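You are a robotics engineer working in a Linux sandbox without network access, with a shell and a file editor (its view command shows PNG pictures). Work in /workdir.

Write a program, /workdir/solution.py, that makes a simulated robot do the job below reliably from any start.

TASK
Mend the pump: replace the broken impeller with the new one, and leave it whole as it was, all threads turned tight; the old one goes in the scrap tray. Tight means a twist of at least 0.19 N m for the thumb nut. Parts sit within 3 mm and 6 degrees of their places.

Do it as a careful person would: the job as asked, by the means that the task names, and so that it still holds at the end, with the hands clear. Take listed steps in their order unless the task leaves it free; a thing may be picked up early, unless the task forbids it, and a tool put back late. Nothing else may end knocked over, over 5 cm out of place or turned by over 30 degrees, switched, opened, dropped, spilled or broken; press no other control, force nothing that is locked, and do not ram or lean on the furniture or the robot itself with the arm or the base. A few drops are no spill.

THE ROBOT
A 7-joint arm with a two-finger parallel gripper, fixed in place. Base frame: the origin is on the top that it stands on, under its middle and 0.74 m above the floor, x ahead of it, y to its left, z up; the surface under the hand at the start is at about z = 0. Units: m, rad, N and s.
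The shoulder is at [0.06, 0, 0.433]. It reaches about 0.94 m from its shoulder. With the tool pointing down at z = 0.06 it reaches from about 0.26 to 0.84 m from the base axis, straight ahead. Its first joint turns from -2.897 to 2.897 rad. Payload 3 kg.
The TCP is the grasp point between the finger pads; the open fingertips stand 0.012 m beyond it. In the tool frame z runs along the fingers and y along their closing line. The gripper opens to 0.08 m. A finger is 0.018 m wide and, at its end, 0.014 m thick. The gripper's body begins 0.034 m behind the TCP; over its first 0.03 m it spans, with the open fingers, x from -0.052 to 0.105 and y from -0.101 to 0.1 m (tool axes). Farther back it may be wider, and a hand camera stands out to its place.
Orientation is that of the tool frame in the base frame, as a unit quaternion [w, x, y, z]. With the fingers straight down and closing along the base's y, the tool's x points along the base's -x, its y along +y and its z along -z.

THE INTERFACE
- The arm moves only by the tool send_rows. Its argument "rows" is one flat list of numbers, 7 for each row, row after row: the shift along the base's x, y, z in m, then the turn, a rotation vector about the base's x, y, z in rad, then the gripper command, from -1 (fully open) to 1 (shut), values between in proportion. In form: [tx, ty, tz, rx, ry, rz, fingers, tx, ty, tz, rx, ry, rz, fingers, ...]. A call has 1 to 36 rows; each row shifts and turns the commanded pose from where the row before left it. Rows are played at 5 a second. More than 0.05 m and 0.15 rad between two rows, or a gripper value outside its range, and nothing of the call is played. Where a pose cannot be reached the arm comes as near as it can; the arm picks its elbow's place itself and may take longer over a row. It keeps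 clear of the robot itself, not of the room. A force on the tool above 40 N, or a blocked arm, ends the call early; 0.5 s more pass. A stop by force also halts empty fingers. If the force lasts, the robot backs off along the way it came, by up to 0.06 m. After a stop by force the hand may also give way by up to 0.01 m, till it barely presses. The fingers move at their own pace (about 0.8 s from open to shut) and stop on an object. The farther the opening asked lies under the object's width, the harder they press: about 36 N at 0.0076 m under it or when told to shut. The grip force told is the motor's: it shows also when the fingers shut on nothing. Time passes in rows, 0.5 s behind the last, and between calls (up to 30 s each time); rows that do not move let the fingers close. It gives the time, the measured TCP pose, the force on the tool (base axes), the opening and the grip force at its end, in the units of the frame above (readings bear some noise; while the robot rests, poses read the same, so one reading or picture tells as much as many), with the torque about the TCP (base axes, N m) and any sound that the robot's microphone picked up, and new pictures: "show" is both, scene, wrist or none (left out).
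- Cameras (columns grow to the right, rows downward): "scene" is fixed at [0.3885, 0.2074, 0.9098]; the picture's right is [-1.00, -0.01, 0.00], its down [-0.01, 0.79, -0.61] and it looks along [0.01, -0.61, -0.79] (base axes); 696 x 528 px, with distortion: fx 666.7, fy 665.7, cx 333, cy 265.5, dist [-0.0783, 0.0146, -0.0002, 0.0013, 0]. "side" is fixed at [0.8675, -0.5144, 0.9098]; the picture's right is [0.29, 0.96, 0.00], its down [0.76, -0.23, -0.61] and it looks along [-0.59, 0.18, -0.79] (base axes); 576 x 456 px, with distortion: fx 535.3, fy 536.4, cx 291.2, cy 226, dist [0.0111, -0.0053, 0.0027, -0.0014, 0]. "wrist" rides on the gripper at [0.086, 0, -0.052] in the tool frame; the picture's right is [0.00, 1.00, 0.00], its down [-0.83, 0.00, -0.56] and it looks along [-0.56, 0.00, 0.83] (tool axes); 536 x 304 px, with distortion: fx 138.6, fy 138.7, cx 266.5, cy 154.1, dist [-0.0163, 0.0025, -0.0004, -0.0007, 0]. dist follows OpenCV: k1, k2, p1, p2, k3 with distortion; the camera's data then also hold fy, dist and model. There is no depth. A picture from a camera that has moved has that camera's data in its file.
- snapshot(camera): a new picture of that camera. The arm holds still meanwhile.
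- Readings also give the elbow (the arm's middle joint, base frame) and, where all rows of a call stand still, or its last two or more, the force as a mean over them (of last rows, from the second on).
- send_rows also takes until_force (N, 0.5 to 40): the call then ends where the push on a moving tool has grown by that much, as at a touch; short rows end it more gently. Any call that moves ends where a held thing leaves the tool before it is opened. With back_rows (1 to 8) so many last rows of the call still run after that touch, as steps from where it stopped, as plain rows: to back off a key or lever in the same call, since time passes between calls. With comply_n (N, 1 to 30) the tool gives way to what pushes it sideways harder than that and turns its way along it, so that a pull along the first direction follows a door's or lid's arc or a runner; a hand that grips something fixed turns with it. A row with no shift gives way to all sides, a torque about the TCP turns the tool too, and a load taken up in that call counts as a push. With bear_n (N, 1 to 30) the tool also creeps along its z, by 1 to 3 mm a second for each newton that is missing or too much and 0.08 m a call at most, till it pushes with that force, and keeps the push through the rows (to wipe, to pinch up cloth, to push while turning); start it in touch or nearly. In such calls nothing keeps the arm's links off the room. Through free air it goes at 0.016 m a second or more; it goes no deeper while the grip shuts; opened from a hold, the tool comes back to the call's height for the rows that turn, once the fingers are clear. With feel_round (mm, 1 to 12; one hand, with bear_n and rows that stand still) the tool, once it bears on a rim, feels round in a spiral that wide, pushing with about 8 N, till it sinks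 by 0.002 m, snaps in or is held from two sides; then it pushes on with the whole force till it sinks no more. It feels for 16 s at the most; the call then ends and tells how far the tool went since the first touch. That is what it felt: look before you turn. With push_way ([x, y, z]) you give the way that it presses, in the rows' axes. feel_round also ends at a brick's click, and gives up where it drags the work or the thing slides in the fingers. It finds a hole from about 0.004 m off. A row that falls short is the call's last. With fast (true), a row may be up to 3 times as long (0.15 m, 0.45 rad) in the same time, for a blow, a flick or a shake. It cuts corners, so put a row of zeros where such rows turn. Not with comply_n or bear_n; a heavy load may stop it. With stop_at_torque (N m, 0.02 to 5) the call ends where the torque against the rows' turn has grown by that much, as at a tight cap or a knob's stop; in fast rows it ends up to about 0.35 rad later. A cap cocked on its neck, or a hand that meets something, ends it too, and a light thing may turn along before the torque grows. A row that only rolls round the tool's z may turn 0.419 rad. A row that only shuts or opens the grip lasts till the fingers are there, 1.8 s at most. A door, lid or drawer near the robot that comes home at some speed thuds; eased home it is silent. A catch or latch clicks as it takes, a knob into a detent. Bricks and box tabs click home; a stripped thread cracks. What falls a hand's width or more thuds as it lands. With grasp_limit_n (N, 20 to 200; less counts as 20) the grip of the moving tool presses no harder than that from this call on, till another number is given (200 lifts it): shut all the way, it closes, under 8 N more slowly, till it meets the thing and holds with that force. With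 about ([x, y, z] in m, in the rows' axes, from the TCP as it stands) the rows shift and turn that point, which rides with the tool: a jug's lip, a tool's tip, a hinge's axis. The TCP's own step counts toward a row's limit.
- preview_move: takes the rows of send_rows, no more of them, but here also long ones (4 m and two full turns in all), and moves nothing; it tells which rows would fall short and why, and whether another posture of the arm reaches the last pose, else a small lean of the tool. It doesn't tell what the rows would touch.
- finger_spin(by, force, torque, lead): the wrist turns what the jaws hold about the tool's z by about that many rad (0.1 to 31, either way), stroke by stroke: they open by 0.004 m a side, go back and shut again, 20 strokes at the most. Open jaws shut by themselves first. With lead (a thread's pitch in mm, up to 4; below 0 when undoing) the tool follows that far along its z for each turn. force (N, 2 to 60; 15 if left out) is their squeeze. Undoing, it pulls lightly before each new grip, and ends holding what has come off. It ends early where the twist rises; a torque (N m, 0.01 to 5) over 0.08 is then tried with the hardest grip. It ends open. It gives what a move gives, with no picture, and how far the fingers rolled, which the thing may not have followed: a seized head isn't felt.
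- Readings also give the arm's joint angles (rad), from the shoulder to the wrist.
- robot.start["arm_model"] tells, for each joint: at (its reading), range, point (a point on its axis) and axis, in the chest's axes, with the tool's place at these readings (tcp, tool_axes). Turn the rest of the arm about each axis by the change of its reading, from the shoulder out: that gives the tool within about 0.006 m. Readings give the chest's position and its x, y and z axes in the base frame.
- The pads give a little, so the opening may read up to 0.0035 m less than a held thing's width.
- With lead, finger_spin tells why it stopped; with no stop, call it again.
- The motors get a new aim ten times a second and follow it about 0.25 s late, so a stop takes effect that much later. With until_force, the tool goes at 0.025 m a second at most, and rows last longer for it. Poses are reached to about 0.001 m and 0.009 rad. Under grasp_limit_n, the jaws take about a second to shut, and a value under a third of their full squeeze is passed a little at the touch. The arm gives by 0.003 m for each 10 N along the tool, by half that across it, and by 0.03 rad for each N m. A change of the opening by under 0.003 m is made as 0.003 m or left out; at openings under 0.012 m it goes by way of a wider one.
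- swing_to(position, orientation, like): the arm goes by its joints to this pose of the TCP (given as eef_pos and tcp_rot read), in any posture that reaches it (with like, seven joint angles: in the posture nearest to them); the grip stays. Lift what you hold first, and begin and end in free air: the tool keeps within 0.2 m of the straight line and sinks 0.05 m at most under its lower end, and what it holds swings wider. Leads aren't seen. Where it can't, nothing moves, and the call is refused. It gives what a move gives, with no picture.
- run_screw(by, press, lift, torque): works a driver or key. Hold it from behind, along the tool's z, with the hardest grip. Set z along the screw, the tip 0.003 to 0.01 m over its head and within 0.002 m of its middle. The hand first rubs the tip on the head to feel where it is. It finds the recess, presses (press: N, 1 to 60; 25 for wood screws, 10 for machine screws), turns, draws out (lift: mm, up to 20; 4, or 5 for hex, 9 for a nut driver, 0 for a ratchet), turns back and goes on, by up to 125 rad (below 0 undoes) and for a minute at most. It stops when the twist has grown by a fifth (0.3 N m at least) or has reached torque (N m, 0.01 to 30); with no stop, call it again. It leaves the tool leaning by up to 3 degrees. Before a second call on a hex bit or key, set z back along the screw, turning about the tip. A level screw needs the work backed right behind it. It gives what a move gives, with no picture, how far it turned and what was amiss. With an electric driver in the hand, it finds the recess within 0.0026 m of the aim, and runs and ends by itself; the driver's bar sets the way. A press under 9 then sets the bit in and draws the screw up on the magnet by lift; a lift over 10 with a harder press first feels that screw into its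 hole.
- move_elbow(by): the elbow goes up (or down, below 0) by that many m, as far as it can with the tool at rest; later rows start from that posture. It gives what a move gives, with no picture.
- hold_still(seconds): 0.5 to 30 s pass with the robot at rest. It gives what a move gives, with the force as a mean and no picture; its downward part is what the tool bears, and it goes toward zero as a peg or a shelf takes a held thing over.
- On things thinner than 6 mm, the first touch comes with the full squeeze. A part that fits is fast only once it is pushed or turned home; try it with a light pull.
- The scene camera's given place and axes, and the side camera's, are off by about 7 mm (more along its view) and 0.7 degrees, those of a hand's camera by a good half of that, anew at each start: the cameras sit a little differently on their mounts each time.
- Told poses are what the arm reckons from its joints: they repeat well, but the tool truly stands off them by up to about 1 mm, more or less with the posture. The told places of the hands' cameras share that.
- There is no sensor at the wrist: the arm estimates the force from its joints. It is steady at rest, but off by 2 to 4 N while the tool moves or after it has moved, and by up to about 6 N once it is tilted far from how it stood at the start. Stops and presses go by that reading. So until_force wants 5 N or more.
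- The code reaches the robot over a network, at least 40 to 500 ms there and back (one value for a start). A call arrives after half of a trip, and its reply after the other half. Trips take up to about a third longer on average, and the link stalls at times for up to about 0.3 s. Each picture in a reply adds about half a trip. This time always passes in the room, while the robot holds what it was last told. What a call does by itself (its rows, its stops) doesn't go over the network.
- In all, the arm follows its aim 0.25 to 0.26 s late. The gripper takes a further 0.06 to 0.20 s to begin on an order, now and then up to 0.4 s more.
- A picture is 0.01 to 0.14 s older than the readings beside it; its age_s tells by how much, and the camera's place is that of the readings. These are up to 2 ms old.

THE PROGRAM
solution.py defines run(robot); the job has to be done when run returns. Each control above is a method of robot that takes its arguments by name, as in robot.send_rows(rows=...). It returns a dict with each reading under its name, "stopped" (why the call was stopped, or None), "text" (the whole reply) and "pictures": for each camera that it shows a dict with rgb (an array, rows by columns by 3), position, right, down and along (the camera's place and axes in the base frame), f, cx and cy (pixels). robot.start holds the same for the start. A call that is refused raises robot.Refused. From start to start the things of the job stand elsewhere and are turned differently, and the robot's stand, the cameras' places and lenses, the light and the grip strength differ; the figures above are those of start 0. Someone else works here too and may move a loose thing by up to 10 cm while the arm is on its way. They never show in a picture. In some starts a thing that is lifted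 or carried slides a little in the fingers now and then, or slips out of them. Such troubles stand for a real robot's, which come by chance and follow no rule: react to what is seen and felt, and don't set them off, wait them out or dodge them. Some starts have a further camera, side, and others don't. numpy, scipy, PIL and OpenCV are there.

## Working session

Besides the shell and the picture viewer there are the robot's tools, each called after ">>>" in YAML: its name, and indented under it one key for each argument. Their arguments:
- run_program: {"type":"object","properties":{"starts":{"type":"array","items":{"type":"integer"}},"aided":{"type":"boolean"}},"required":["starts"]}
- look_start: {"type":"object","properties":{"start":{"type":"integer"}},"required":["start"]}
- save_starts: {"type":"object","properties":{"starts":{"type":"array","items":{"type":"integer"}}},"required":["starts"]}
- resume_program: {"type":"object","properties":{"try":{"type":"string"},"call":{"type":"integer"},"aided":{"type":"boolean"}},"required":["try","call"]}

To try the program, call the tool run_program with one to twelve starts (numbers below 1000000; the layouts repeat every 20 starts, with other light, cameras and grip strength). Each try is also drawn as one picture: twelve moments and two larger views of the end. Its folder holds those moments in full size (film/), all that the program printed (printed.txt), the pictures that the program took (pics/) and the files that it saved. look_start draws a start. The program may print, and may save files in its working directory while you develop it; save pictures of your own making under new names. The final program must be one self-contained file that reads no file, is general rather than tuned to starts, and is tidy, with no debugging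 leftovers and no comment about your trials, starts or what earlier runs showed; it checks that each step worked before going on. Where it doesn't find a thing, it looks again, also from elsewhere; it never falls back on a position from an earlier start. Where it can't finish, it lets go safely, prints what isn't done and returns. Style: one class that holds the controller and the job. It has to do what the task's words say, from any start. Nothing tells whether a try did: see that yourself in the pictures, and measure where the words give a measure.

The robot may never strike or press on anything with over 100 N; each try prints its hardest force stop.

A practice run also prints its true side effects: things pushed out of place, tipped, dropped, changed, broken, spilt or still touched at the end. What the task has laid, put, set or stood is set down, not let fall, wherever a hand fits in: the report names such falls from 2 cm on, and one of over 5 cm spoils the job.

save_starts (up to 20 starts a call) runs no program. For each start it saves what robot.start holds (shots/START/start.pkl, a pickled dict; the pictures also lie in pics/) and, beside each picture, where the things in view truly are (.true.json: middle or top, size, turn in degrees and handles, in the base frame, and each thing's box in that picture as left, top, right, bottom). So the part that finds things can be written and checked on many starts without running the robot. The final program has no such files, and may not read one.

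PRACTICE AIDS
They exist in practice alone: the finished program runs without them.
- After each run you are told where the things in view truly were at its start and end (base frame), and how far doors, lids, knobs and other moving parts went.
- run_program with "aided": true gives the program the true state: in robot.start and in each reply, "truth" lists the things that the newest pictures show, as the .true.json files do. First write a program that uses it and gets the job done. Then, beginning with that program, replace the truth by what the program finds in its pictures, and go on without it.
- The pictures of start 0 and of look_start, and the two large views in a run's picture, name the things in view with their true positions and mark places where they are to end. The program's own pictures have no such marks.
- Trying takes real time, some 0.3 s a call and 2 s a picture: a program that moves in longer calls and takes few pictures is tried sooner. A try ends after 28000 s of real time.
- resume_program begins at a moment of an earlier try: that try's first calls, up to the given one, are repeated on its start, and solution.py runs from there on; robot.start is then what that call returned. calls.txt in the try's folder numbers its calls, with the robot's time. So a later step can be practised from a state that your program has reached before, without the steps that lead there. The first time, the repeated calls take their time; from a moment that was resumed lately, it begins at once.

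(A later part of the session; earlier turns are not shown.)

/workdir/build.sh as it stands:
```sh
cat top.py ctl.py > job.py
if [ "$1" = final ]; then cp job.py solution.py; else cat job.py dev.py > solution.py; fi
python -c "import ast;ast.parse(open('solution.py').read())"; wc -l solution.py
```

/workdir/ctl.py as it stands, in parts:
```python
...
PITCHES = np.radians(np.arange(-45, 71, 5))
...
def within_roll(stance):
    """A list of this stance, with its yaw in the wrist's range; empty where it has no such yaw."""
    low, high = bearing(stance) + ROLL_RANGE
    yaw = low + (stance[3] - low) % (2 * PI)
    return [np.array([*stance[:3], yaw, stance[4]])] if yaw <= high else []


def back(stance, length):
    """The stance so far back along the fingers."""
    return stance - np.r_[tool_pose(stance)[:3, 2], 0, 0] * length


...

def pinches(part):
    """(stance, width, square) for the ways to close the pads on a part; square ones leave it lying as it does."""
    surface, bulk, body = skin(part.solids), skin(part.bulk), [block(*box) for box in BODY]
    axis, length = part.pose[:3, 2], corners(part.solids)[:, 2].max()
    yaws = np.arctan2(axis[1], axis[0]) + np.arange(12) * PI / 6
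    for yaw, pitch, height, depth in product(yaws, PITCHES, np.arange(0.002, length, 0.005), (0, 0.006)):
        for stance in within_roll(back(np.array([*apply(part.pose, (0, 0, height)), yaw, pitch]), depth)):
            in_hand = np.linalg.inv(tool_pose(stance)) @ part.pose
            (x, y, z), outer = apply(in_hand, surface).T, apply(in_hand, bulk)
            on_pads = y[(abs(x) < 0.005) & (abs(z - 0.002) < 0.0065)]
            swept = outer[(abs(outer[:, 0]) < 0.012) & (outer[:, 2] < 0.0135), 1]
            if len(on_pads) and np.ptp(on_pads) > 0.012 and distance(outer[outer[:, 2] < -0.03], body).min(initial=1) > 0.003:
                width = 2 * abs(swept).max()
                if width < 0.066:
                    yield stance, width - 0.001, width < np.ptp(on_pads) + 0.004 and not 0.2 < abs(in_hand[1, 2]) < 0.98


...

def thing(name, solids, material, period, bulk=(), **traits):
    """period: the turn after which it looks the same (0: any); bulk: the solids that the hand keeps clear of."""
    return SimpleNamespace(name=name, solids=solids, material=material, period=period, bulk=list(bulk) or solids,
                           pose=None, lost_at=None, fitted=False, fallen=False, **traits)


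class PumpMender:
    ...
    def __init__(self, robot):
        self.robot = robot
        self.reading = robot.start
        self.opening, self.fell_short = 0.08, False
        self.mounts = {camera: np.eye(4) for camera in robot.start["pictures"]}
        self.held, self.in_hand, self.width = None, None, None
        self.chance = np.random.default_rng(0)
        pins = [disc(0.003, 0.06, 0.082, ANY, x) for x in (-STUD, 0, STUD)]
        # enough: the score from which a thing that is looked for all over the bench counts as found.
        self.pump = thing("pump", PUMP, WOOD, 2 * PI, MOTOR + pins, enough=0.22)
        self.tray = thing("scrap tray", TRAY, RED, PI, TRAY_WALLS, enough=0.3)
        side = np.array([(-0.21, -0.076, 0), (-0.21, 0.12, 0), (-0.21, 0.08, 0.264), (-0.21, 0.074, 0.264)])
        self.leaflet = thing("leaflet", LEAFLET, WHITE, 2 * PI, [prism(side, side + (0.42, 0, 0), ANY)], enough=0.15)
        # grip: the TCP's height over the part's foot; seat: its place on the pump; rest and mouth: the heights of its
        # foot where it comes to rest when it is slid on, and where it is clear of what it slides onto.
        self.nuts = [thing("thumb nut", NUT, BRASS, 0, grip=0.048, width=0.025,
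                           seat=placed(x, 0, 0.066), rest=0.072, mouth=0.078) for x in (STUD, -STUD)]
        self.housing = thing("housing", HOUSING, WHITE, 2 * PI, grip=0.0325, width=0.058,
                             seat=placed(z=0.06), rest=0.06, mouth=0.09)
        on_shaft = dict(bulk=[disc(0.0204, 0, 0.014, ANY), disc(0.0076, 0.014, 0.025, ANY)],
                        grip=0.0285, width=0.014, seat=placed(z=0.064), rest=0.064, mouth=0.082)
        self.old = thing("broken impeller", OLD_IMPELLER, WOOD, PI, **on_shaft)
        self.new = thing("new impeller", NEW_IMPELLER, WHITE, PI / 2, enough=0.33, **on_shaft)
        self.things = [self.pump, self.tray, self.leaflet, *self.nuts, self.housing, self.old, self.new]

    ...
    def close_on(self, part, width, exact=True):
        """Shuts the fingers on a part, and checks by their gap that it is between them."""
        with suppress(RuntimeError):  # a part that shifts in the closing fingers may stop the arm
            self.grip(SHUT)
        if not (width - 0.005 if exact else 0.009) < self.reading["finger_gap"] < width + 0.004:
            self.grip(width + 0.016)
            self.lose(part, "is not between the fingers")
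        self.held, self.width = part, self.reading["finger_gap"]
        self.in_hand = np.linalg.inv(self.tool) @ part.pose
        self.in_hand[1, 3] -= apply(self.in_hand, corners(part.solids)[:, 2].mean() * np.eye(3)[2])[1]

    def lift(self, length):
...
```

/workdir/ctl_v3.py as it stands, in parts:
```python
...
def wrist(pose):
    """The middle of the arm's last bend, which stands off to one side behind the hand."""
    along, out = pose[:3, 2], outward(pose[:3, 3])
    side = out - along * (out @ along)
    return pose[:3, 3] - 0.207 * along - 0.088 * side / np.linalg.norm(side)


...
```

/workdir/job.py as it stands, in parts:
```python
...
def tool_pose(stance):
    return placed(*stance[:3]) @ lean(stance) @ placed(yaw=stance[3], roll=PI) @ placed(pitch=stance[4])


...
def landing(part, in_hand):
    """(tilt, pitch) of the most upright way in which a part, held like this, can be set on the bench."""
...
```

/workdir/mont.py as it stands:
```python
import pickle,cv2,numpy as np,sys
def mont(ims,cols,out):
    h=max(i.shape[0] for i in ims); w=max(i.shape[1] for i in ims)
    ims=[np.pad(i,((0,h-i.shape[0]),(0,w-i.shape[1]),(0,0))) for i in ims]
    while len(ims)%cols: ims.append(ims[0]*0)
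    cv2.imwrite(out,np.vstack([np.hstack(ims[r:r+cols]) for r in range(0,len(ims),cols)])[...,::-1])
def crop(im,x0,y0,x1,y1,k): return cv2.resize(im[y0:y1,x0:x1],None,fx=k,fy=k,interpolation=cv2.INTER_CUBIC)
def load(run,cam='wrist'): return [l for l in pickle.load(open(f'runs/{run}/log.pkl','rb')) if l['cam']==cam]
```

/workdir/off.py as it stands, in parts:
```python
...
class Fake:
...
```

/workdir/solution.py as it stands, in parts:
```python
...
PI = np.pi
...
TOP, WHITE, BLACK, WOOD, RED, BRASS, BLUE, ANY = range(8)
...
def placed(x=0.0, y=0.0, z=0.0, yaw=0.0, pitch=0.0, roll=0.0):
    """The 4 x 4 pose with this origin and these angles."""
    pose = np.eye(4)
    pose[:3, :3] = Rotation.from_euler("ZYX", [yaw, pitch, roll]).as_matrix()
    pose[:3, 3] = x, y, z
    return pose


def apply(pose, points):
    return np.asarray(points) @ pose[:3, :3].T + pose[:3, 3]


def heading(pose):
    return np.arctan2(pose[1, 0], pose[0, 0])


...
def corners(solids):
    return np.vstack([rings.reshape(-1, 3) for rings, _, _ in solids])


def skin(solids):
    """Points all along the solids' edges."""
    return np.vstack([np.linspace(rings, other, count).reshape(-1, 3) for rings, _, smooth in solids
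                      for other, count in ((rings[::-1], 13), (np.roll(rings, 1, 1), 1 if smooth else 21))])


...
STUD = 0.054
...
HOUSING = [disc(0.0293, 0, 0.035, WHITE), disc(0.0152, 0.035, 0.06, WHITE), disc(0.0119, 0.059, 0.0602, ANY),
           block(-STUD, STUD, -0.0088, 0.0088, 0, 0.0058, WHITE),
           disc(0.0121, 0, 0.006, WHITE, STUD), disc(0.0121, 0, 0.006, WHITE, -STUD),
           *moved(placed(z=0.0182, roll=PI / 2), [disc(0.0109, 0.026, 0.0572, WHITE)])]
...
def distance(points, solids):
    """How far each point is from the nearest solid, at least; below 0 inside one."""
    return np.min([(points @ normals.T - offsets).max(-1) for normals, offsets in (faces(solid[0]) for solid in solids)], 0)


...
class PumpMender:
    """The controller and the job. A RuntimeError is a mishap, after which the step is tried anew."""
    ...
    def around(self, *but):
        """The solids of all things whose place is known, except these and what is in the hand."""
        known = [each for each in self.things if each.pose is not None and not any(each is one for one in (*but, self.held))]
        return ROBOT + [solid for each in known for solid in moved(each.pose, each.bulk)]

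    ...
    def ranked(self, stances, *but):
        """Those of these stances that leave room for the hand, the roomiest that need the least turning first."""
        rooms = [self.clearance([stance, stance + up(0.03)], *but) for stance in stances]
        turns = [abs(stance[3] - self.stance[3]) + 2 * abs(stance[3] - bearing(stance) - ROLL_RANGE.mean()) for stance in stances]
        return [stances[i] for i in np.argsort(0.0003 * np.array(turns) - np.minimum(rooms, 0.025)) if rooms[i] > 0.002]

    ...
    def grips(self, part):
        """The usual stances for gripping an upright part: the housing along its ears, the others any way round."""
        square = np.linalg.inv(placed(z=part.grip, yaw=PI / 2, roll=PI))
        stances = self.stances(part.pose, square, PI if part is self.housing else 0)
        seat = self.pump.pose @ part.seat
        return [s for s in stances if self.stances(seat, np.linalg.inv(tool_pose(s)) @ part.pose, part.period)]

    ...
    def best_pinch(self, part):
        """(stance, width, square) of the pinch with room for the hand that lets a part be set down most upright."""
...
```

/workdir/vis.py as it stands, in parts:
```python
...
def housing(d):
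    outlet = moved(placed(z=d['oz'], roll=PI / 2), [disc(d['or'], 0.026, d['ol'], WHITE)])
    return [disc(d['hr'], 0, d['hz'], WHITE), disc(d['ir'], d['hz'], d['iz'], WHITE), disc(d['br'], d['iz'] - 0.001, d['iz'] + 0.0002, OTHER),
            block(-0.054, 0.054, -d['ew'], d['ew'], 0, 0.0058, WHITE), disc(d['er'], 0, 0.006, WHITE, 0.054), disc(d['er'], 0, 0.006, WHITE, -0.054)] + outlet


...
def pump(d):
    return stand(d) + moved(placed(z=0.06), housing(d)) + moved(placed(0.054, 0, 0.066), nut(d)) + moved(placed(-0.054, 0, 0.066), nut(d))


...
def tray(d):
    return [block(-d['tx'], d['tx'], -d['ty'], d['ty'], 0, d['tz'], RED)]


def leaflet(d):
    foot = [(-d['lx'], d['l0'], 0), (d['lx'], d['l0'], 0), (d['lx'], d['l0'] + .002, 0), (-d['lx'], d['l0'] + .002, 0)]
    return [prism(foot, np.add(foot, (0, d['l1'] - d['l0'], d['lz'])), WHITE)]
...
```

>>> run_program:
  starts: [120,121,122,123,124,125,126,127,128,129,130,131]
  aided: false

```text
start 120: the program ran to its end; ended at 903 s after 494 calls; force stops 0; side effects: none; picture: runs/029_start120/film.png
truly, at the start (base frame, m): new impeller middle [0.48, -0.314, 0.013], turned 127.0 degrees; pump housing middle [0.427, -0.421, 0.09], turned 135.0 degrees; thumb nut middle [0.455, -0.47, 0.091], turned 135.0 degrees; thumb nut middle [0.379, -0.393, 0.091], turned 135.0 degrees; scrap top [0.114, -0.214, 0.004], turned 124.0 degrees
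truly, at the end (base frame, m): new impeller middle [0.417, -0.431, 0.077], turned 45.0 degrees; pump housing middle [0.427, -0.422, 0.09], turned 135.0 degrees; thumb nut middle [0.455, -0.47, 0.091], turned 176.0 degrees; thumb nut middle [0.379, -0.393, 0.091], turned 19.0 degrees; broken impeller middle [0.117, -0.222, 0.017], turned -144.0 degrees; scrap top [0.114, -0.214, 0.004], turned 124.0 degrees; leaflet middle [0.274, -0.672, 0.133], turned 130.0 degrees
Mishap: the thumb nut slipped out of the fingers.
Mishap: the thumb nut is not where it was.
Mishap: the thumb nut slipped out of the fingers.
Mishap: the thumb nut slipped out of the fingers.
The pump is mended.

start 121: the program ran to its end; ended at 699 s after 388 calls; force stops 0; side effects: none; picture: runs/029_start121/film.png
truly, at the start (base frame, m): new impeller middle [0.387, 0.311, 0.013], turned 56.0 degrees; pump housing middle [0.563, 0.286, 0.09], turned -135.0 degrees; thumb nut middle [0.611, 0.314, 0.091], turned -135.0 degrees; thumb nut middle [0.535, 0.238, 0.091], turned -135.0 degrees; scrap top [0.425, 0.121, 0.004], turned -122.0 degrees; scrap tray middle [0.425, 0.121, 0.013], turned -122.0 degrees
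truly, at the end (base frame, m): new impeller middle [0.572, 0.276, 0.077], turned 47.0 degrees; pump housing middle [0.563, 0.285, 0.09], turned -135.0 degrees; thumb nut middle [0.611, 0.314, 0.091], turned 137.0 degrees; thumb nut middle [0.535, 0.238, 0.091], turned 148.0 degrees; broken impeller middle [0.434, 0.123, 0.017], turned -136.0 degrees; scrap top [0.425, 0.121, 0.004], turned -122.0 degrees; leaflet middle [0.695, -0.002, 0.133], turned -139.0 degrees; scrap tray middle [0.425, 0.121, 0.013], turned -122.0 degrees
Mishap: the thumb nut is not where it should be.
The pump is mended.

start 122: the program ran to its end; ended at 572 s after 357 calls; force stops 0; side effects: none; picture: runs/029_start122/film.png
truly, at the start (base frame, m): new impeller middle [0.217, -0.316, 0.013], turned 126.0 degrees; pump housing middle [0.321, -0.457, 0.09], turned 135.0 degrees; thumb nut middle [0.349, -0.505, 0.091], turned 135.0 degrees; thumb nut middle [0.273, -0.429, 0.091], turned 135.0 degrees; scrap top [0.005, -0.274, 0.004], turned 124.0 degrees; leaflet middle [0.097, -0.669, 0.133], turned 150.0 degrees; scrap tray middle [0.005, -0.274, 0.013], turned 124.0 degrees
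truly, at the end (base frame, m): new impeller middle [0.311, -0.467, 0.077], turned 138.0 degrees; pump housing middle [0.321, -0.457, 0.09], turned 135.0 degrees; thumb nut middle [0.349, -0.505, 0.091], turned 75.0 degrees; thumb nut middle [0.273, -0.429, 0.091], turned 124.0 degrees; broken impeller middle [0.002, -0.281, 0.017], turned 95.0 degrees; scrap top [0.005, -0.274, 0.004], turned 124.0 degrees; leaflet middle [0.097, -0.669, 0.133], turned 150.0 degrees
The pump is mended.

start 123: the program ran to its end; ended at 638 s after 370 calls; force stops 0; side effects: none; picture: runs/029_start123/film.png
truly, at the start (base frame, m): new impeller middle [0.189, 0.413, 0.013], turned 115.0 degrees; pump housing middle [0.351, 0.498, 0.09], turned -135.0 degrees; thumb nut middle [0.399, 0.526, 0.091], turned -135.0 degrees; thumb nut middle [0.322, 0.45, 0.091], turned -135.0 degrees; scrap top [0.107, 0.321, 0.004], turned -147.0 degrees; scrap tray middle [0.107, 0.321, 0.013], turned -147.0 degrees; leaflet middle [0.649, 0.264, 0.133], turned -141.0 degrees
truly, at the end (base frame, m): new impeller middle [0.361, 0.488, 0.077], turned 134.0 degrees; pump housing middle [0.351, 0.499, 0.09], turned -135.0 degrees; thumb nut middle [0.399, 0.526, 0.091], turned 157.0 degrees; thumb nut middle [0.322, 0.45, 0.091], turned 117.0 degrees; broken impeller middle [0.11, 0.328, 0.017], turned -10.0 degrees; scrap top [0.107, 0.321, 0.004], turned -147.0 degrees; leaflet middle [0.649, 0.264, 0.133], turned -141.0 degrees
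The pump is mended.

start 124: the program ran to its end; ended at 580 s after 346 calls; force stops 0; side effects: none; picture: runs/029_start124/film.png
truly, at the start (base frame, m): new impeller middle [0.466, 0.122, 0.013], turned 177.0 degrees; pump housing middle [0.563, 0.286, 0.09], turned -135.0 degrees; thumb nut middle [0.611, 0.314, 0.091], turned -135.0 degrees; thumb nut middle [0.535, 0.238, 0.091], turned -135.0 degrees; scrap top [0.354, -0.007, 0.004], turned -133.0 degrees
truly, at the end (base frame, m): new impeller middle [0.573, 0.276, 0.077], turned -135.0 degrees; pump housing middle [0.562, 0.285, 0.09], turned -136.0 degrees; thumb nut middle [0.611, 0.314, 0.091], turned -135.0 degrees; thumb nut middle [0.535, 0.238, 0.091], turned 149.0 degrees; broken impeller middle [0.363, -0.006, 0.017], turned -162.0 degrees; scrap top [0.354, -0.007, 0.004], turned -133.0 degrees; leaflet middle [0.808, 0.082, 0.133], turned -145.0 degrees
The pump is mended.

start 125: the program ran to its end; ended at 587 s after 367 calls; force stops 0; side effects: none; picture: runs/029_start125/film.png
truly, at the start (base frame, m): new impeller middle [0.345, -0.329, 0.013], turned 151.0 degrees; pump housing middle [0.25, -0.457, 0.09], turned 135.0 degrees; thumb nut middle [0.279, -0.505, 0.091], turned 135.0 degrees; thumb nut middle [0.202, -0.429, 0.091], turned 135.0 degrees; scrap top [0.032, -0.205, 0.004], turned 140.0 degrees
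truly, at the end (base frame, m): new impeller middle [0.24, -0.467, 0.077], turned 46.0 degrees; pump housing middle [0.251, -0.457, 0.09], turned 135.0 degrees; thumb nut middle [0.279, -0.505, 0.091], turned 70.0 degrees; thumb nut middle [0.202, -0.429, 0.091], turned 53.0 degrees; broken impeller middle [0.033, -0.213, 0.017], turned -127.0 degrees; scrap top [0.033, -0.205, 0.004], turned 140.0 degrees; leaflet middle [0.044, -0.648, 0.133], turned 116.0 degrees
The pump is mended.

start 126: the program ran to its end; ended at 587 s after 371 calls; force stops 0; side effects: none; picture: runs/029_start126/film.png
truly, at the start (base frame, m): new impeller middle [0.484, -0.298, 0.013], turned -60.0 degrees; pump housing middle [0.5, -0.096, 0.09], turned 180.0 degrees; thumb nut middle [0.554, -0.11, 0.091], turned 180.0 degrees; thumb nut middle [0.446, -0.11, 0.091], turned 180.0 degrees; scrap top [0.186, -0.181, 0.004], turned 146.0 degrees; leaflet middle [0.507, -0.486, 0.133], turned 175.0 degrees; scrap tray middle [0.186, -0.181, 0.013], turned 146.0 degrees
truly, at the end (base frame, m): new impeller middle [0.5, -0.11, 0.077], turned -87.0 degrees; pump housing middle [0.499, -0.097, 0.09], turned 180.0 degrees; thumb nut middle [0.554, -0.11, 0.091], turned 108.0 degrees; thumb nut middle [0.446, -0.11, 0.091], turned 110.0 degrees; broken impeller middle [0.19, -0.187, 0.017], turned 70.0 degrees; leaflet middle [0.507, -0.486, 0.133], turned 175.0 degrees
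The pump is mended.

start 127: the program ran to its end; ended at 725 s after 421 calls; force stops 0; side effects: none; picture: runs/029_start127/film.png
truly, at the start (base frame, m): new impeller middle [0.553, -0.228, 0.013], turned -51.0 degrees; pump housing middle [0.5, -0.096, 0.09], turned 180.0 degrees; thumb nut middle [0.554, -0.11, 0.091], turned 180.0 degrees; thumb nut middle [0.446, -0.11, 0.091], turned 180.0 degrees; scrap top [0.252, -0.105, 0.004], turned 44.0 degrees
truly, at the end (base frame, m): new impeller middle [0.5, -0.11, 0.077], turned -179.0 degrees; pump housing middle [0.5, -0.096, 0.09], turned 180.0 degrees; thumb nut middle [0.554, -0.11, 0.091], turned 141.0 degrees; thumb nut middle [0.446, -0.11, 0.091], turned 96.0 degrees; broken impeller middle [0.258, -0.108, 0.017], turned -161.0 degrees; scrap top [0.252, -0.105, 0.004], turned 44.0 degrees; scrap tray middle [0.252, -0.105, 0.013], turned 44.0 degrees
Mishap: the new impeller slipped out of the fingers.
Mishap: the thumb nut slipped out of the fingers.
The pump is mended.

start 128: the program ran to its end; ended at 1479 s after 657 calls; force stops 0; side effects: none; picture: runs/029_start128/film.png
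truly, at the start (base frame, m): new impeller middle [0.335, -0.324, 0.013], turned -176.0 degrees; pump housing middle [0.321, -0.457, 0.09], turned 135.0 degrees; thumb nut middle [0.349, -0.505, 0.091], turned 135.0 degrees; thumb nut middle [0.273, -0.429, 0.091], turned 135.0 degrees; scrap top [0.126, -0.341, 0.004], turned 101.0 degrees; scrap tray middle [0.126, -0.341, 0.013], turned 101.0 degrees; leaflet middle [0.141, -0.722, 0.133], turned 130.0 degrees
truly, at the end (base frame, m): new impeller middle [0.311, -0.466, 0.077], turned -44.0 degrees; pump housing middle [0.32, -0.456, 0.09], turned 135.0 degrees; thumb nut middle [0.349, -0.505, 0.091], turned 77.0 degrees; thumb nut middle [0.273, -0.429, 0.091], turned -134.0 degrees; broken impeller middle [0.127, -0.347, 0.017], turned 106.0 degrees; scrap top [0.126, -0.341, 0.004], turned 101.0 degrees; leaflet middle [0.141, -0.722, 0.133], turned 130.0 degrees; scrap tray middle [0.126, -0.341, 0.013], turned 101.0 degrees
Mishap: the thumb nut slipped out of the fingers.
Mishap: the thumb nut slipped out of the fingers.
Mishap: the broken impeller slipped out of the fingers.
Mishap: the broken impeller is not between the fingers.
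Mishap: the housing slipped out of the fingers.
The pump is mended.

start 129: the program ran to its end; ended at 721 s after 386 calls; force stops 0; side effects: none; picture: runs/029_start129/film.png
truly, at the start (base frame, m): new impeller middle [0.302, -0.535, 0.013], turned 169.0 degrees; pump housing middle [0.392, -0.457, 0.09], turned 135.0 degrees; thumb nut middle [0.42, -0.505, 0.091], turned 135.0 degrees; thumb nut middle [0.344, -0.429, 0.091], turned 135.0 degrees; broken impeller middle [0.382, -0.467, 0.077], turned 135.0 degrees; scrap top [0.175, -0.397, 0.004], turned 136.0 degrees; scrap tray middle [0.175, -0.397, 0.013], turned 136.0 degrees; leaflet middle [0.077, -0.595, 0.133], turned 126.0 degrees
truly, at the end (base frame, m): new impeller middle [0.381, -0.467, 0.077], turned 132.0 degrees; pump housing middle [0.391, -0.457, 0.09], turned 135.0 degrees; thumb nut middle [0.42, -0.505, 0.091], turned 63.0 degrees; thumb nut middle [0.344, -0.429, 0.091], turned 46.0 degrees; broken impeller middle [0.175, -0.406, 0.017], turned 131.0 degrees; scrap top [0.175, -0.397, 0.004], turned 136.0 degrees; scrap tray middle [0.175, -0.397, 0.013], turned 136.0 degrees; leaflet middle [0.077, -0.595, 0.133], turned 126.0 degrees
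Mishap: the housing is not where it was.
The pump is mended.

start 130: the program ran to its end; ended at 992 s after 347 calls; force stops 0; side effects: none; picture: runs/029_start130/film.png
truly, at the start (base frame, m): new impeller middle [0.235, -0.379, 0.013], turned 147.0 degrees; pump housing middle [0.392, -0.457, 0.09], turned 135.0 degrees; thumb nut middle [0.42, -0.505, 0.091], turned 135.0 degrees; thumb nut middle [0.344, -0.429, 0.091], turned 135.0 degrees; scrap top [0.27, -0.169, 0.004], turned 124.0 degrees; scrap tray middle [0.27, -0.169, 0.013], turned 124.0 degrees
truly, at the end (base frame, m): new impeller middle [0.382, -0.467, 0.077], turned 133.0 degrees; pump housing middle [0.448, -0.433, 0.042], turned 152.0 degrees; thumb nut middle [0.379, -0.287, 0.025], turned 115.0 degrees; thumb nut middle [0.462, -0.328, 0.025], turned 115.0 degrees; broken impeller middle [0.276, -0.174, 0.017], turned 132.0 degrees; scrap top [0.27, -0.169, 0.004], turned 124.0 degrees; scrap tray middle [0.27, -0.169, 0.013], turned 124.0 degrees
Mishap: the thumb nut slipped out of the fingers.
Mishap: the housing slipped out of the fingers.
Mishap: the housing leaves no room for the fingers.
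Mishap: the housing leaves no room for the fingers.
Mishap: the housing leaves no room for the fingers.
Mishap: the housing leaves no room for the fingers.
Mishap: the housing leaves no room for the fingers.
Mishap: the housing leaves no room for the fingers.
Mishap: the housing leaves no room for the fingers.
Mishap: the housing leaves no room for the fingers.
Mishap: the housing leaves no room for the fingers.
Mishap: the housing leaves no room for the fingers.
Mishap: the housing leaves no room for the fingers.
Not done: refit the housing, tighten the thumb nut, tighten the thumb nut.

start 131: the program ran to its end; ended at 651 s after 361 calls; force stops 0; side effects: none; picture: runs/029_start131/film.png
truly, at the start (base frame, m): new impeller middle [0.262, -0.288, 0.013], turned 39.0 degrees; pump housing middle [0.392, -0.457, 0.09], turned 135.0 degrees; thumb nut middle [0.42, -0.505, 0.091], turned 135.0 degrees; thumb nut middle [0.344, -0.429, 0.091], turned 135.0 degrees; scrap top [0.137, -0.202, 0.004], turned 131.0 degrees; leaflet middle [0.127, -0.657, 0.133], turned 123.0 degrees; scrap tray middle [0.137, -0.202, 0.013], turned 131.0 degrees
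truly, at the end (base frame, m): new impeller middle [0.381, -0.467, 0.077], turned 47.0 degrees; pump housing middle [0.392, -0.457, 0.09], turned 135.0 degrees; thumb nut middle [0.42, -0.505, 0.091], turned 60.0 degrees; thumb nut middle [0.344, -0.429, 0.091], turned 44.0 degrees; broken impeller middle [0.141, -0.21, 0.017], turned -139.0 degrees; scrap top [0.137, -0.202, 0.004], turned 131.0 degrees; leaflet middle [0.127, -0.657, 0.133], turned 123.0 degrees
Mishap: the housing is not where it was.
The pump is mended.
```

```bash
cd /workdir; cp ctl.py ctl_v9.py; cp top.py top_v5.py; cp solution.py final_v1.py; ls runs/029_start130 runs/029_start130/film; ls runs/029_start130/pics | tail -8; sed -n '205,235p' runs/029_start130/calls.txt | cut -c1-160
```

```text
runs/029_start130:
calls.txt
film
film.png
pics
printed.txt
solution.py

runs/029_start130/film:
00_0s.png
01_41s.png
02_90s.png
03_131s.png
04_198s.png
05_293s.png
06_454s.png
07_599s.png
08_714s.png
09_772s.png
10_879s.png
11_992s.png
382_side.json
382_side.png
385_wrist.json
385_wrist.png
387_wrist.json
387_wrist.png
389_wrist.json
389_wrist.png
205 379.1 s snapshot
206 386.0 s send_rows
207 386.2 s snapshot
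208 391.1 s send_rows
209 391.4 s snapshot
210 396.4 s send_rows
211 396.6 s snapshot
212 427.8 s send_rows
213 429.3 s send_rows
214 430.6 s send_rows
215 430.9 s snapshot
216 431.8 s snapshot
217 432.5 s snapshot
218 440.0 s send_rows
219 442.1 s send_rows
220 442.4 s snapshot
221 447.5 s send_rows
222 447.7 s snapshot
223 452.6 s send_rows
224 454.1 s move_elbow
225 454.4 s snapshot
226 485.6 s send_rows
227 486.8 s send_rows
228 487.9 s send_rows
229 488.1 s snapshot
230 489.4 s snapshot
231 490.1 s snapshot
232 497.8 s send_rows
233 500.5 s send_rows
234 500.7 s snapshot
235 505.8 s send_rows
```

View /workdir/runs/029_start130/film.png

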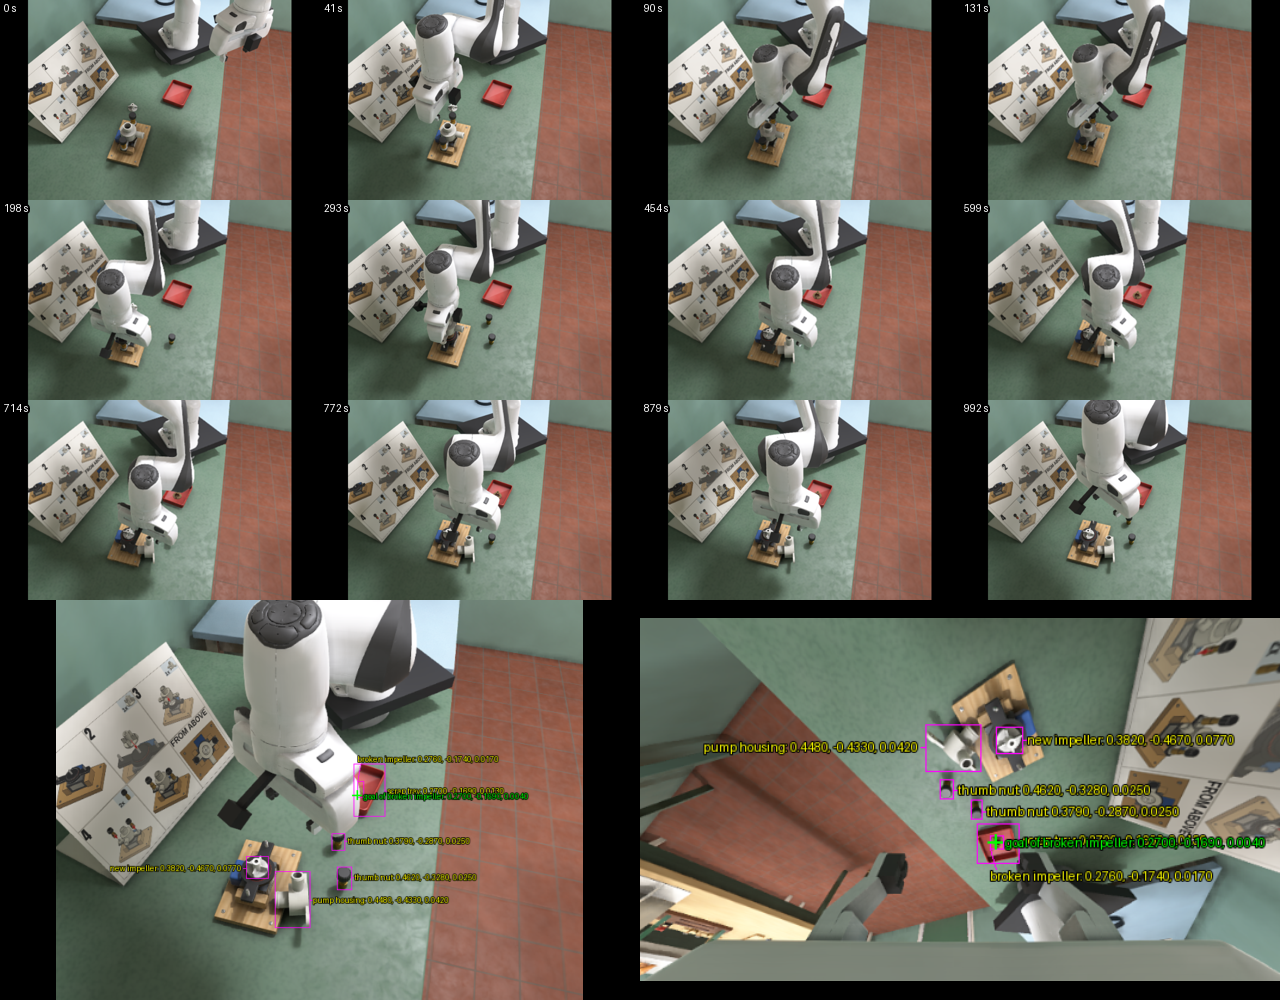

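```bash
cd /workdir && ls runs/029_start130/pics | grep png | sed -n '1,200p' | tr '\n' ' ' | cut -c1-1500; python - <<'E'
import cv2
from mont import mont
import glob
fs=sorted(glob.glob('runs/029_start130/pics/*wrist.png'))[-3:]+sorted(glob.glob('runs/029_start130/pics/*scene.png'))[-1:]
print(fs)
mont([cv2.imread(f)[...,::-1] for f in fs],2,'v/a.png')
E
```

```text
000_scene.png 000_side.png 000_wrist.png 001_scene.png 002_wrist.png 003_side.png 008_wrist.png 009_scene.png 010_side.png 011_wrist.png 013_wrist.png 016_wrist.png 019_wrist.png 021_wrist.png 024_wrist.png 025_scene.png 026_wrist.png 027_side.png 028_scene.png 029_wrist.png 030_side.png 089_wrist.png 090_scene.png 091_wrist.png 092_side.png 100_wrist.png 153_wrist.png 154_scene.png 155_wrist.png 156_side.png 161_scene.png 162_wrist.png 163_side.png 165_wrist.png 167_wrist.png 171_wrist.png 178_wrist.png 179_scene.png 180_wrist.png 181_side.png 188_wrist.png 196_wrist.png 197_wrist.png 205_wrist.png 206_wrist.png 208_wrist.png 212_wrist.png 217_wrist.png 223_wrist.png 225_wrist.png 230_wrist.png 237_scene.png 238_wrist.png 239_side.png 241_wrist.png 243_wrist.png 245_wrist.png 250_scene.png 251_wrist.png 252_side.png 255_wrist.png 257_wrist.png 261_wrist.png 266_scene.png 267_wrist.png 268_side.png 271_wrist.png 273_wrist.png 275_wrist.png 280_scene.png 281_wrist.png 282_side.png 285_wrist.png 287_wrist.png 289_wrist.png 294_scene.png 295_wrist.png 296_side.png 299_wrist.png 301_wrist.png 304_wrist.png 309_scene.png 310_wrist.png 311_side.png 314_wrist.png 316_wrist.png 318_wrist.png 323_scene.png 324_wrist.png 325_side.png 328_wrist.png 330_wrist.png 332_wrist.png 337_scene.png 338_wrist.png 339_side.png 342_wrist.png 344_wrist.png 346_wrist.png 351_scene.png 352_wrist.png 353_side.png 356_wrist.png 358_wrist.png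 360_wrist.png 365_scene.png 366_wrist.png 367_side.png 370_wri
['runs/029_start130/pics/385_wrist.png', 'runs/029_start130/pics/387_wrist.png', 'runs/029_start130/pics/389_wrist.png', 'runs/029_start130/pics/380_scene.png']
```

View /workdir/v/a.png

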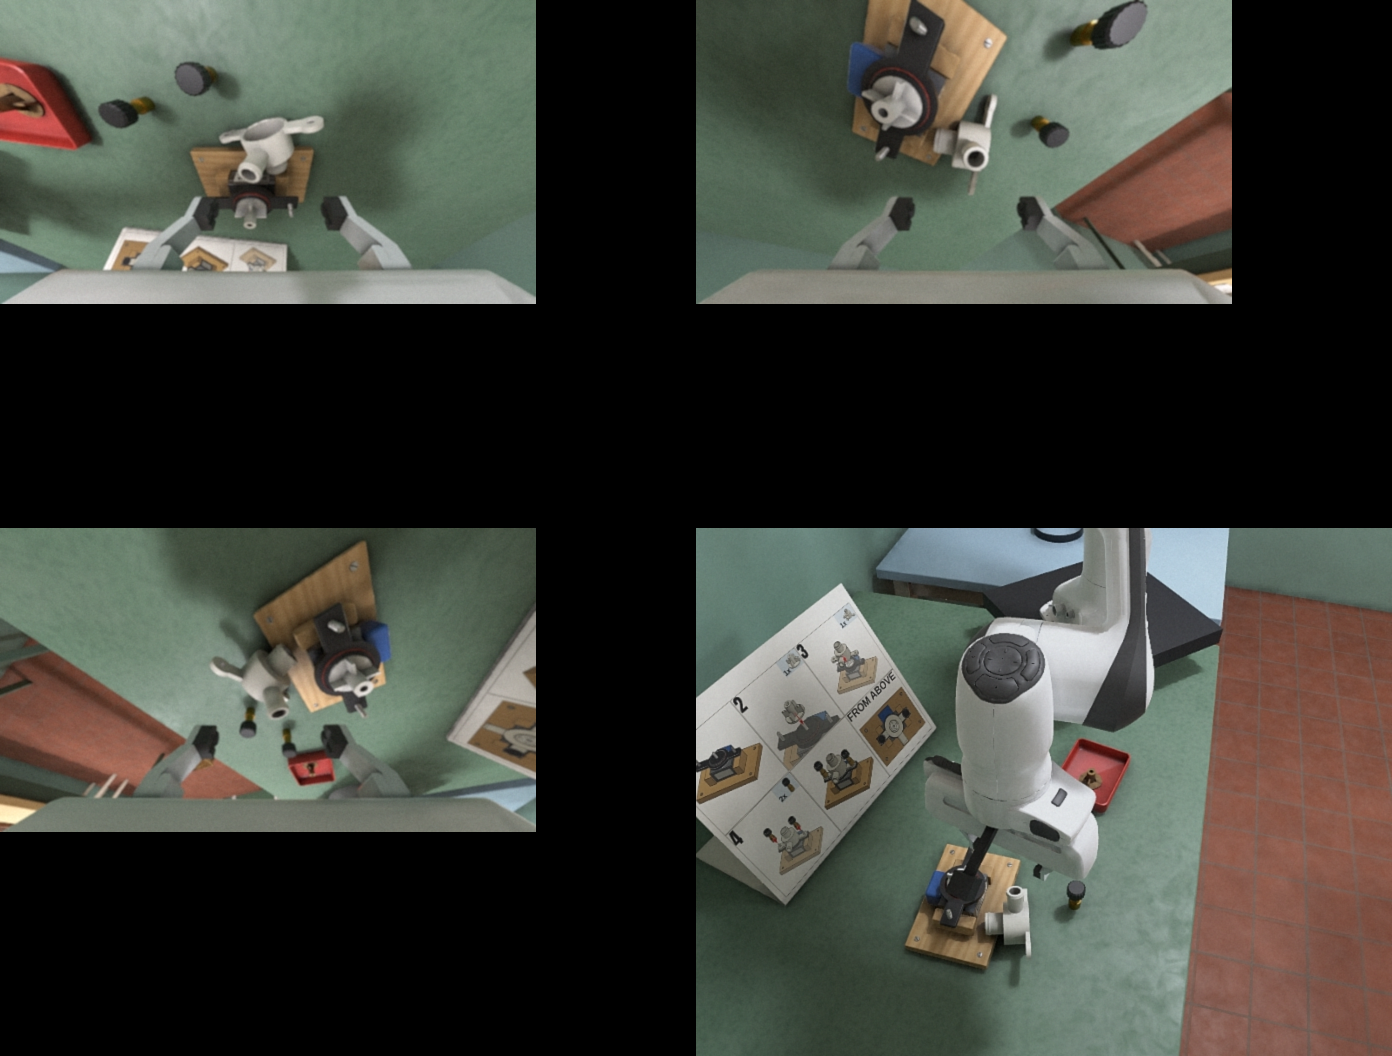

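```bash
cd /workdir && sh build.sh >/dev/null; cp final_v1.py solution.py; cat > t32.py <<'E'
# survey of resting poses near the pump: is there any pinch?
from off import *
from scipy.spatial import ConvexHull
from multiprocessing import Pool
import time
cv2.setNumThreads(1)
COM={'housing':(0,-.004,.022),'thumb nut':(0,0,.022),'new impeller':(0,0,.008),'broken impeller':(0,0,.008)}
def rests(part):
    pts=corners(part.solids); h=ConvexHull(pts); c=np.array(COM[part.name]); out=[]
    eq=np.unique(h.equations.round(3),axis=0)
    for e in eq:
        n=e[:3]/np.linalg.norm(e[:3]); d=(pts@n).max(); on=pts[pts@n>d-4e-4]
        u=np.cross(n,(.3,.5,.8)); u/=np.linalg.norm(u); B=np.array([u,np.cross(n,u)])
        try: g=ConvexHull(on@B.T)
        except Exception: continue
        if (g.equations[:,:2]@(B@c)+g.equations[:,2]).max()<5e-4: out.append(n)
    groups={}
    for n in out: groups.setdefault(int(round(np.degrees(np.arccos(np.clip(-n[2],-1,1)))/8)),[]).append(n)
    return list(groups.values())
def scene(rng,name):
    m=PumpMender(Fake(dict(p=[0,0,0],q=[0,0,1,0],gap=.08)))
    P=[placed(.382,-.467,0,np.radians(135)),placed(.5,-.11,0,PI),placed(.573,.276,0,np.radians(-135)),placed(.24,-.467,0,np.radians(135))][rng.integers(4)]
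    m.pump.pose=P; m.leaflet.pose=P@placed(rng.uniform(-.1,.1),.3,0,rng.uniform(-.15,.15)); m.tray.pose=P@placed(.28,rng.uniform(-.1,.1),0,rng.uniform(0,3))
    part={'housing':m.housing,'thumb nut':m.nuts[0],'new impeller':m.new,'broken impeller':m.old}[name]
    if name=='thumb nut':
        m.housing.pose=P@m.housing.seat
        if rng.random()<.5: m.nuts[1].pose=P@m.nuts[1].seat
    if name=='housing': m.new.pose=P@m.new.seat
    return m,part
def case(a):
    name,seed=a; rng=np.random.default_rng(seed); m,part=scene(rng,name); G=rests(part); sk=skin(part.solids); o=m.around(part)
    while True:
        g=G[rng.integers(len(G))]; n=g[rng.integers(len(g))]
        R=np.eye(4); R[:3,:3]=Rotation.align_vectors([(0,0,-1)],[n])[0].as_matrix()
        R=placed(yaw=rng.uniform(0,7))@R@placed(*-np.array(COM[name]))
        xy=rng.uniform((-.14,-.11),(.14,.11)); T=placed(*apply(m.pump.pose,(*xy,0)))@R; T[2,3]-=apply(T,sk)[:,2].min()
        for z in (0,.0131):
            Q=placed(z=z)@T; d=distance(apply(Q,sk),o[2:]).min()
            if z and not(abs(xy[0])<.085 and abs(xy[1])<.055): break
            if d>-1e-4:
                if not z and d>.02: break
                part.pose=Q; t=time.time()
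                tilt=round(np.degrees(np.arccos(np.clip(Q[2,2],-1,1))))
                if tilt<1 and not z:
                    m.opening=min(part.width+.024,.08); part.pose=placed(*Q[:2,3],0,heading(Q))
                    m.reading=dict(eef_pos=[.4,-.3,.3],tcp_rot=[0,0,1,0],**{'joint angles':[0]*7})
                    if m.ranked(m.grips(part),part): return a,tilt,z,xy,'usual',0,Q
                try: st,w,sq=m.best_pinch(part); r=f'pinch{"" if sq else " skew"}'
                except RuntimeError: r='NONE'
                return a,tilt,z,xy,r,time.time()-t,Q
if __name__=='__main__':
    A=[(n,s) for n in sys.argv[2].split(',') for s in range(int(sys.argv[1]))]
    with Pool(2) as p: R=p.map(case,A,1)
    pickle.dump(R,open('v/rest.pkl','wb'))
    from collections import Counter
    for n in sys.argv[2].split(','):
        print(n,'time',round(np.mean([r[5] for r in R if r[0][0]==n]),1),sorted(Counter((r[1]//10*10,bool(r[2]),r[4]) for r in R if r[0][0]==n).items()))
        print('   none:',[(r[0][1],r[1],r[3].round(3).tolist()) for r in R if r[0][0]==n and r[4]=='NONE'])
E
time timeout 560 python t32.py 40 "housing,thumb nut,new impeller"
```

```text
housing time 5.6 [((0, False, 'usual'), 5), ((70, False, 'pinch'), 8), ((90, False, 'NONE'), 1), ((90, False, 'pinch'), 6), ((120, False, 'pinch'), 1), ((130, False, 'NONE'), 5), ((140, False, 'pinch'), 2), ((140, False, 'pinch skew'), 2), ((170, False, 'pinch'), 10)]
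   none: [(3, 133, [0.128, -0.047]), (5, 133, [0.049, -0.097]), (17, 133, [-0.13, 0.015]), (29, 133, [-0.034, -0.105]), (38, 133, [-0.119, 0.052]), (39, 90, [-0.076, 0.097])]
thumb nut time 12.2 [((0, False, 'pinch'), 2), ((0, False, 'usual'), 2), ((0, True, 'pinch'), 3), ((80, False, 'pinch'), 13), ((80, False, 'pinch skew'), 3), ((80, True, 'NONE'), 1), ((80, True, 'pinch'), 3), ((80, True, 'pinch skew'), 2), ((180, False, 'pinch'), 7), ((180, True, 'pinch'), 4)]
   none: [(20, 83, [0.054, -0.011])]
new impeller time 3.8 [((0, False, 'usual'), 4), ((0, True, 'pinch'), 4), ((80, False, 'pinch'), 2), ((90, False, 'pinch'), 5), ((90, True, 'pinch'), 2), ((110, False, 'pinch'), 3), ((110, True, 'pinch skew'), 1), ((120, False, 'pinch'), 3), ((120, True, 'pinch'), 1), ((120, True, 'pinch skew'), 1), ((130, False, 'pinch'), 6), ((130, True, 'pinch'), 1), ((170, False, 'pinch'), 4), ((170, True, 'pinch'), 3)]
   none: []
real	7m15.913s
user	13m50.268s
sys	0m32.546s
```

```bash
cd /workdir && python - <<'E'
s=open('ctl.py').read()
def rep(a,b,n=1):
    global s
    assert s.count(a)==n,(a,s.count(a)); s=s.replace(a,b)
rep('''def pinches(part):
''','''def holds(part):
    """The points at which a part may be pinched: along its axis, and on whatever stands out from it."""
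    return np.array([*((0, 0, z) for z in np.arange(0.002, corners(part.solids)[:, 2].max(), 0.005)), *part.lugs])


def pinches(part):
''')
rep('''    axis, length = part.pose[:3, 2], corners(part.solids)[:, 2].max()
    yaws = np.arctan2(axis[1], axis[0]) + np.arange(12) * PI / 6
    for yaw, pitch, height, depth in product(yaws, PITCHES, np.arange(0.002, length, 0.005), (0, 0.006)):
        for stance in within_roll(back(np.array([*apply(part.pose, (0, 0, height)), yaw, pitch]), depth)):
''','''    yaws = np.arctan2(part.pose[1, 2], part.pose[0, 2]) + np.arange(12) * PI / 6
    for yaw, pitch, hold, depth in product(yaws, PITCHES, holds(part), (0, 0.006)):
        for stance in within_roll(back(np.array([*apply(part.pose, hold), yaw, pitch]), depth)):
''')
rep('''                if width < 0.066:
                    yield stance, width - 0.001, width < np.ptp(on_pads) + 0.004 and not 0.2 < abs(in_hand[1, 2]) < 0.98
''','''                skew = hold[:2].any() or 0.2 < abs(in_hand[1, 2]) < 0.98
                if width < 0.066:
                    yield stance, width - 0.001, width < np.ptp(on_pads) + 0.004 and not skew
''')
rep('''def thing(name, solids, material, period, bulk=(), **traits):
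    """period: the turn after which it looks the same (0: any); bulk: the solids that the hand keeps clear of."""
    return SimpleNamespace(name=name, solids=solids, material=material, period=period, bulk=list(bulk) or solids,
''','''def thing(name, solids, material, period, bulk=(), lugs=(), **traits):
    """period: the turn after which it looks the same (0: any); bulk: the solids that the hand keeps clear of."""
    return SimpleNamespace(name=name, solids=solids, material=material, period=period, bulk=list(bulk) or solids, lugs=lugs,
''')
rep('''        self.housing = thing("housing", HOUSING, WHITE, 2 * PI, grip=0.0325, width=0.058,
''','''        outlet_and_ears = [(0, -0.043, 0.018), (0, -0.049, 0.018), (STUD, 0, 0.003), (-STUD, 0, 0.003)]
        self.housing = thing("housing", HOUSING, WHITE, 2 * PI, lugs=outlet_and_ears, grip=0.0325, width=0.058,
''')
rep('''        self.in_hand[1, 3] -= apply(self.in_hand, corners(part.solids)[:, 2].mean() * np.eye(3)[2])[1]
''','''        self.in_hand[1, 3] -= min(apply(self.in_hand, holds(part)), key=np.linalg.norm)[1]
''')
open('ctl.py','w').write(s)
E
sh build.sh; cp final_v1.py solution.py; time timeout 560 python t32.py 90 "housing"
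```

```text
1350 solution.py
housing time 8.2 [((0, False, 'usual'), 5), ((0, True, 'pinch'), 1), ((70, False, 'pinch'), 16), ((90, False, 'pinch'), 12), ((90, False, 'pinch skew'), 1), ((90, True, 'pinch skew'), 3), ((110, False, 'pinch'), 2), ((110, False, 'pinch skew'), 3), ((120, False, 'pinch'), 2), ((120, True, 'pinch'), 1), ((130, False, 'pinch skew'), 11), ((130, True, 'pinch skew'), 2), ((140, False, 'pinch'), 5), ((140, False, 'pinch skew'), 3), ((140, True, 'pinch skew'), 1), ((170, False, 'pinch'), 21), ((180, False, 'pinch'), 1)]
   none: []
real	6m9.796s
user	12m4.577s
sys	0m7.491s
```

```bash
cd /workdir && cat t17.py; cat > t33.py <<'E'
from t32 import *
def one(a):
    n,yaw=a; m=PumpMender(Fake(dict(p=[0,0,0],q=[0,0,1,0],gap=.08))); part=m.housing
    R=np.eye(4); R[:3,:3]=Rotation.align_vectors([(0,0,-1)],[n])[0].as_matrix()
    T=placed(.5,-.1,0,yaw)@R; T[2,3]-=apply(T,skin(part.solids))[:,2].min(); part.pose=T
    st,w,sq=m.best_pinch(part); ih=np.linalg.inv(tool_pose(st))@T; t,p=landing(part,ih)
    return f'tilt {np.degrees(np.arccos(np.clip(T[2,2],-1,1))):.0f} n={n.round(2)} sq={sq} w={w:.3f} at {(np.linalg.inv(ih)[:3,3]*1e3).round()} pitch {np.degrees(st[4]):.0f} -> lands {np.degrees(t):.0f} pitch {np.degrees(p):.0f}'
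if __name__=='__main__':
    m=PumpMender(Fake(dict(p=[0,0,0],q=[0,0,1,0],gap=.08)))
    A=[(g[0],y) for g in rests(m.housing) for y in (0,2)]
    with Pool(2) as p: print('\n'.join(p.map(one,A,1)))
E
python t33.py; grep -h "truth \[('pump housing'" runs/0*/log.txt | sed 's/.*\], //' | sort | uniq -c
```

```text
from t13 import *
H=np.load('v/h127.npy')
def one(a):
    m=load('runs/022_start47/snaps/state371.pkl'); part=m.housing
    for t in m.things:
        if t is not part and t is not m.pump: t.pose=None
    m.pump.pose=placed(.1,-.55)
    r,yaw=a
    P=H.copy(); P[:2,3]=0
    part.pose=placed(r+.06,0,0,np.radians(yaw))@P
    ax=part.pose[:3,2]
    return f'axis az {np.degrees(np.arctan2(ax[1],ax[0])):4.0f} '+describe(m,part)
if __name__=='__main__':
    with Pool(2) as p:
        for r in p.imap(one,[(r,y) for r in (.38,.55,.7) for y in range(0,360,45)]): print(r,flush=True)
tilt 133 n=[-0.72  0.11  0.68] sq=False w=0.023 at [  4. -44.  14.] pitch 0 -> lands 113 pitch 55
tilt 133 n=[-0.72  0.11  0.68] sq=True w=0.029 at [-0. -0. 52.] pitch 45 -> lands 43 pitch -45
tilt 127 n=[-0.64 -0.48  0.6 ] sq=True w=0.058 at [ 4.  3. -2.] pitch 5 -> lands 62 pitch 70
tilt 127 n=[-0.64 -0.48  0.6 ] sq=True w=0.058 at [ 5.  4. 32.] pitch -40 -> lands 17 pitch 70
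tilt 72 n=[-0.6  -0.74 -0.31] sq=True w=0.058 at [-0.  0. 32.] pitch -25 -> lands 0 pitch 47
tilt 72 n=[-0.6  -0.74 -0.31] sq=True w=0.058 at [ 1.  1. 33.] pitch 60 -> lands 0 pitch -12
tilt 119 n=[-0.54  0.68  0.49] sq=True w=0.061 at [ 2. -3. -3.] pitch 25 -> lands 74 pitch 70
tilt 119 n=[-0.54  0.68  0.49] sq=True w=0.029 at [ 4. -5. 57.] pitch -30 -> lands 19 pitch 70
tilt 90 n=[-0.32  0.95 -0.  ] sq=True w=0.058 at [ 2. -5. 40.] pitch -30 -> lands 0 pitch 60
tilt 90 n=[-0.32  0.95 -0.  ] sq=True w=0.058 at [ 2. -5. 40.] pitch -30 -> lands 0 pitch 60
tilt 143 n=[-0.13 -0.59  0.8 ] sq=False w=0.065 at [1. 4. 2.] pitch 0 -> lands 77 pitch 70
tilt 143 n=[-0.13 -0.59  0.8 ] sq=True w=0.057 at [ 0.  0. 32.] pitch 65 -> lands 33 pitch -45
tilt 177 n=[-0.04 -0.04  1.  ] sq=True w=0.059 at [-0.  0.  2.] pitch -40 -> lands 70 pitch 70
tilt 177 n=[-0.04 -0.04  1.  ] sq=True w=0.058 at [ 2.  6. 25.] pitch 70 -> lands 62 pitch -45
tilt 0 n=[-0. -0. -1.] sq=True w=0.058 at [-0.  0. 37.] pitch 0 -> lands 0 pitch 0
tilt 0 n=[-0. -0. -1.] sq=True w=0.060 at [-0.  0. 37.] pitch 0 -> lands 0 pitch 0
     35 0)]
      1 120)]
     17 127)]
      1 15)]
      4 90)]
```

```bash
cd /workdir && sh build.sh; cp ctl.py ctl_v10.py
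```

```text
1350 solution.py
```

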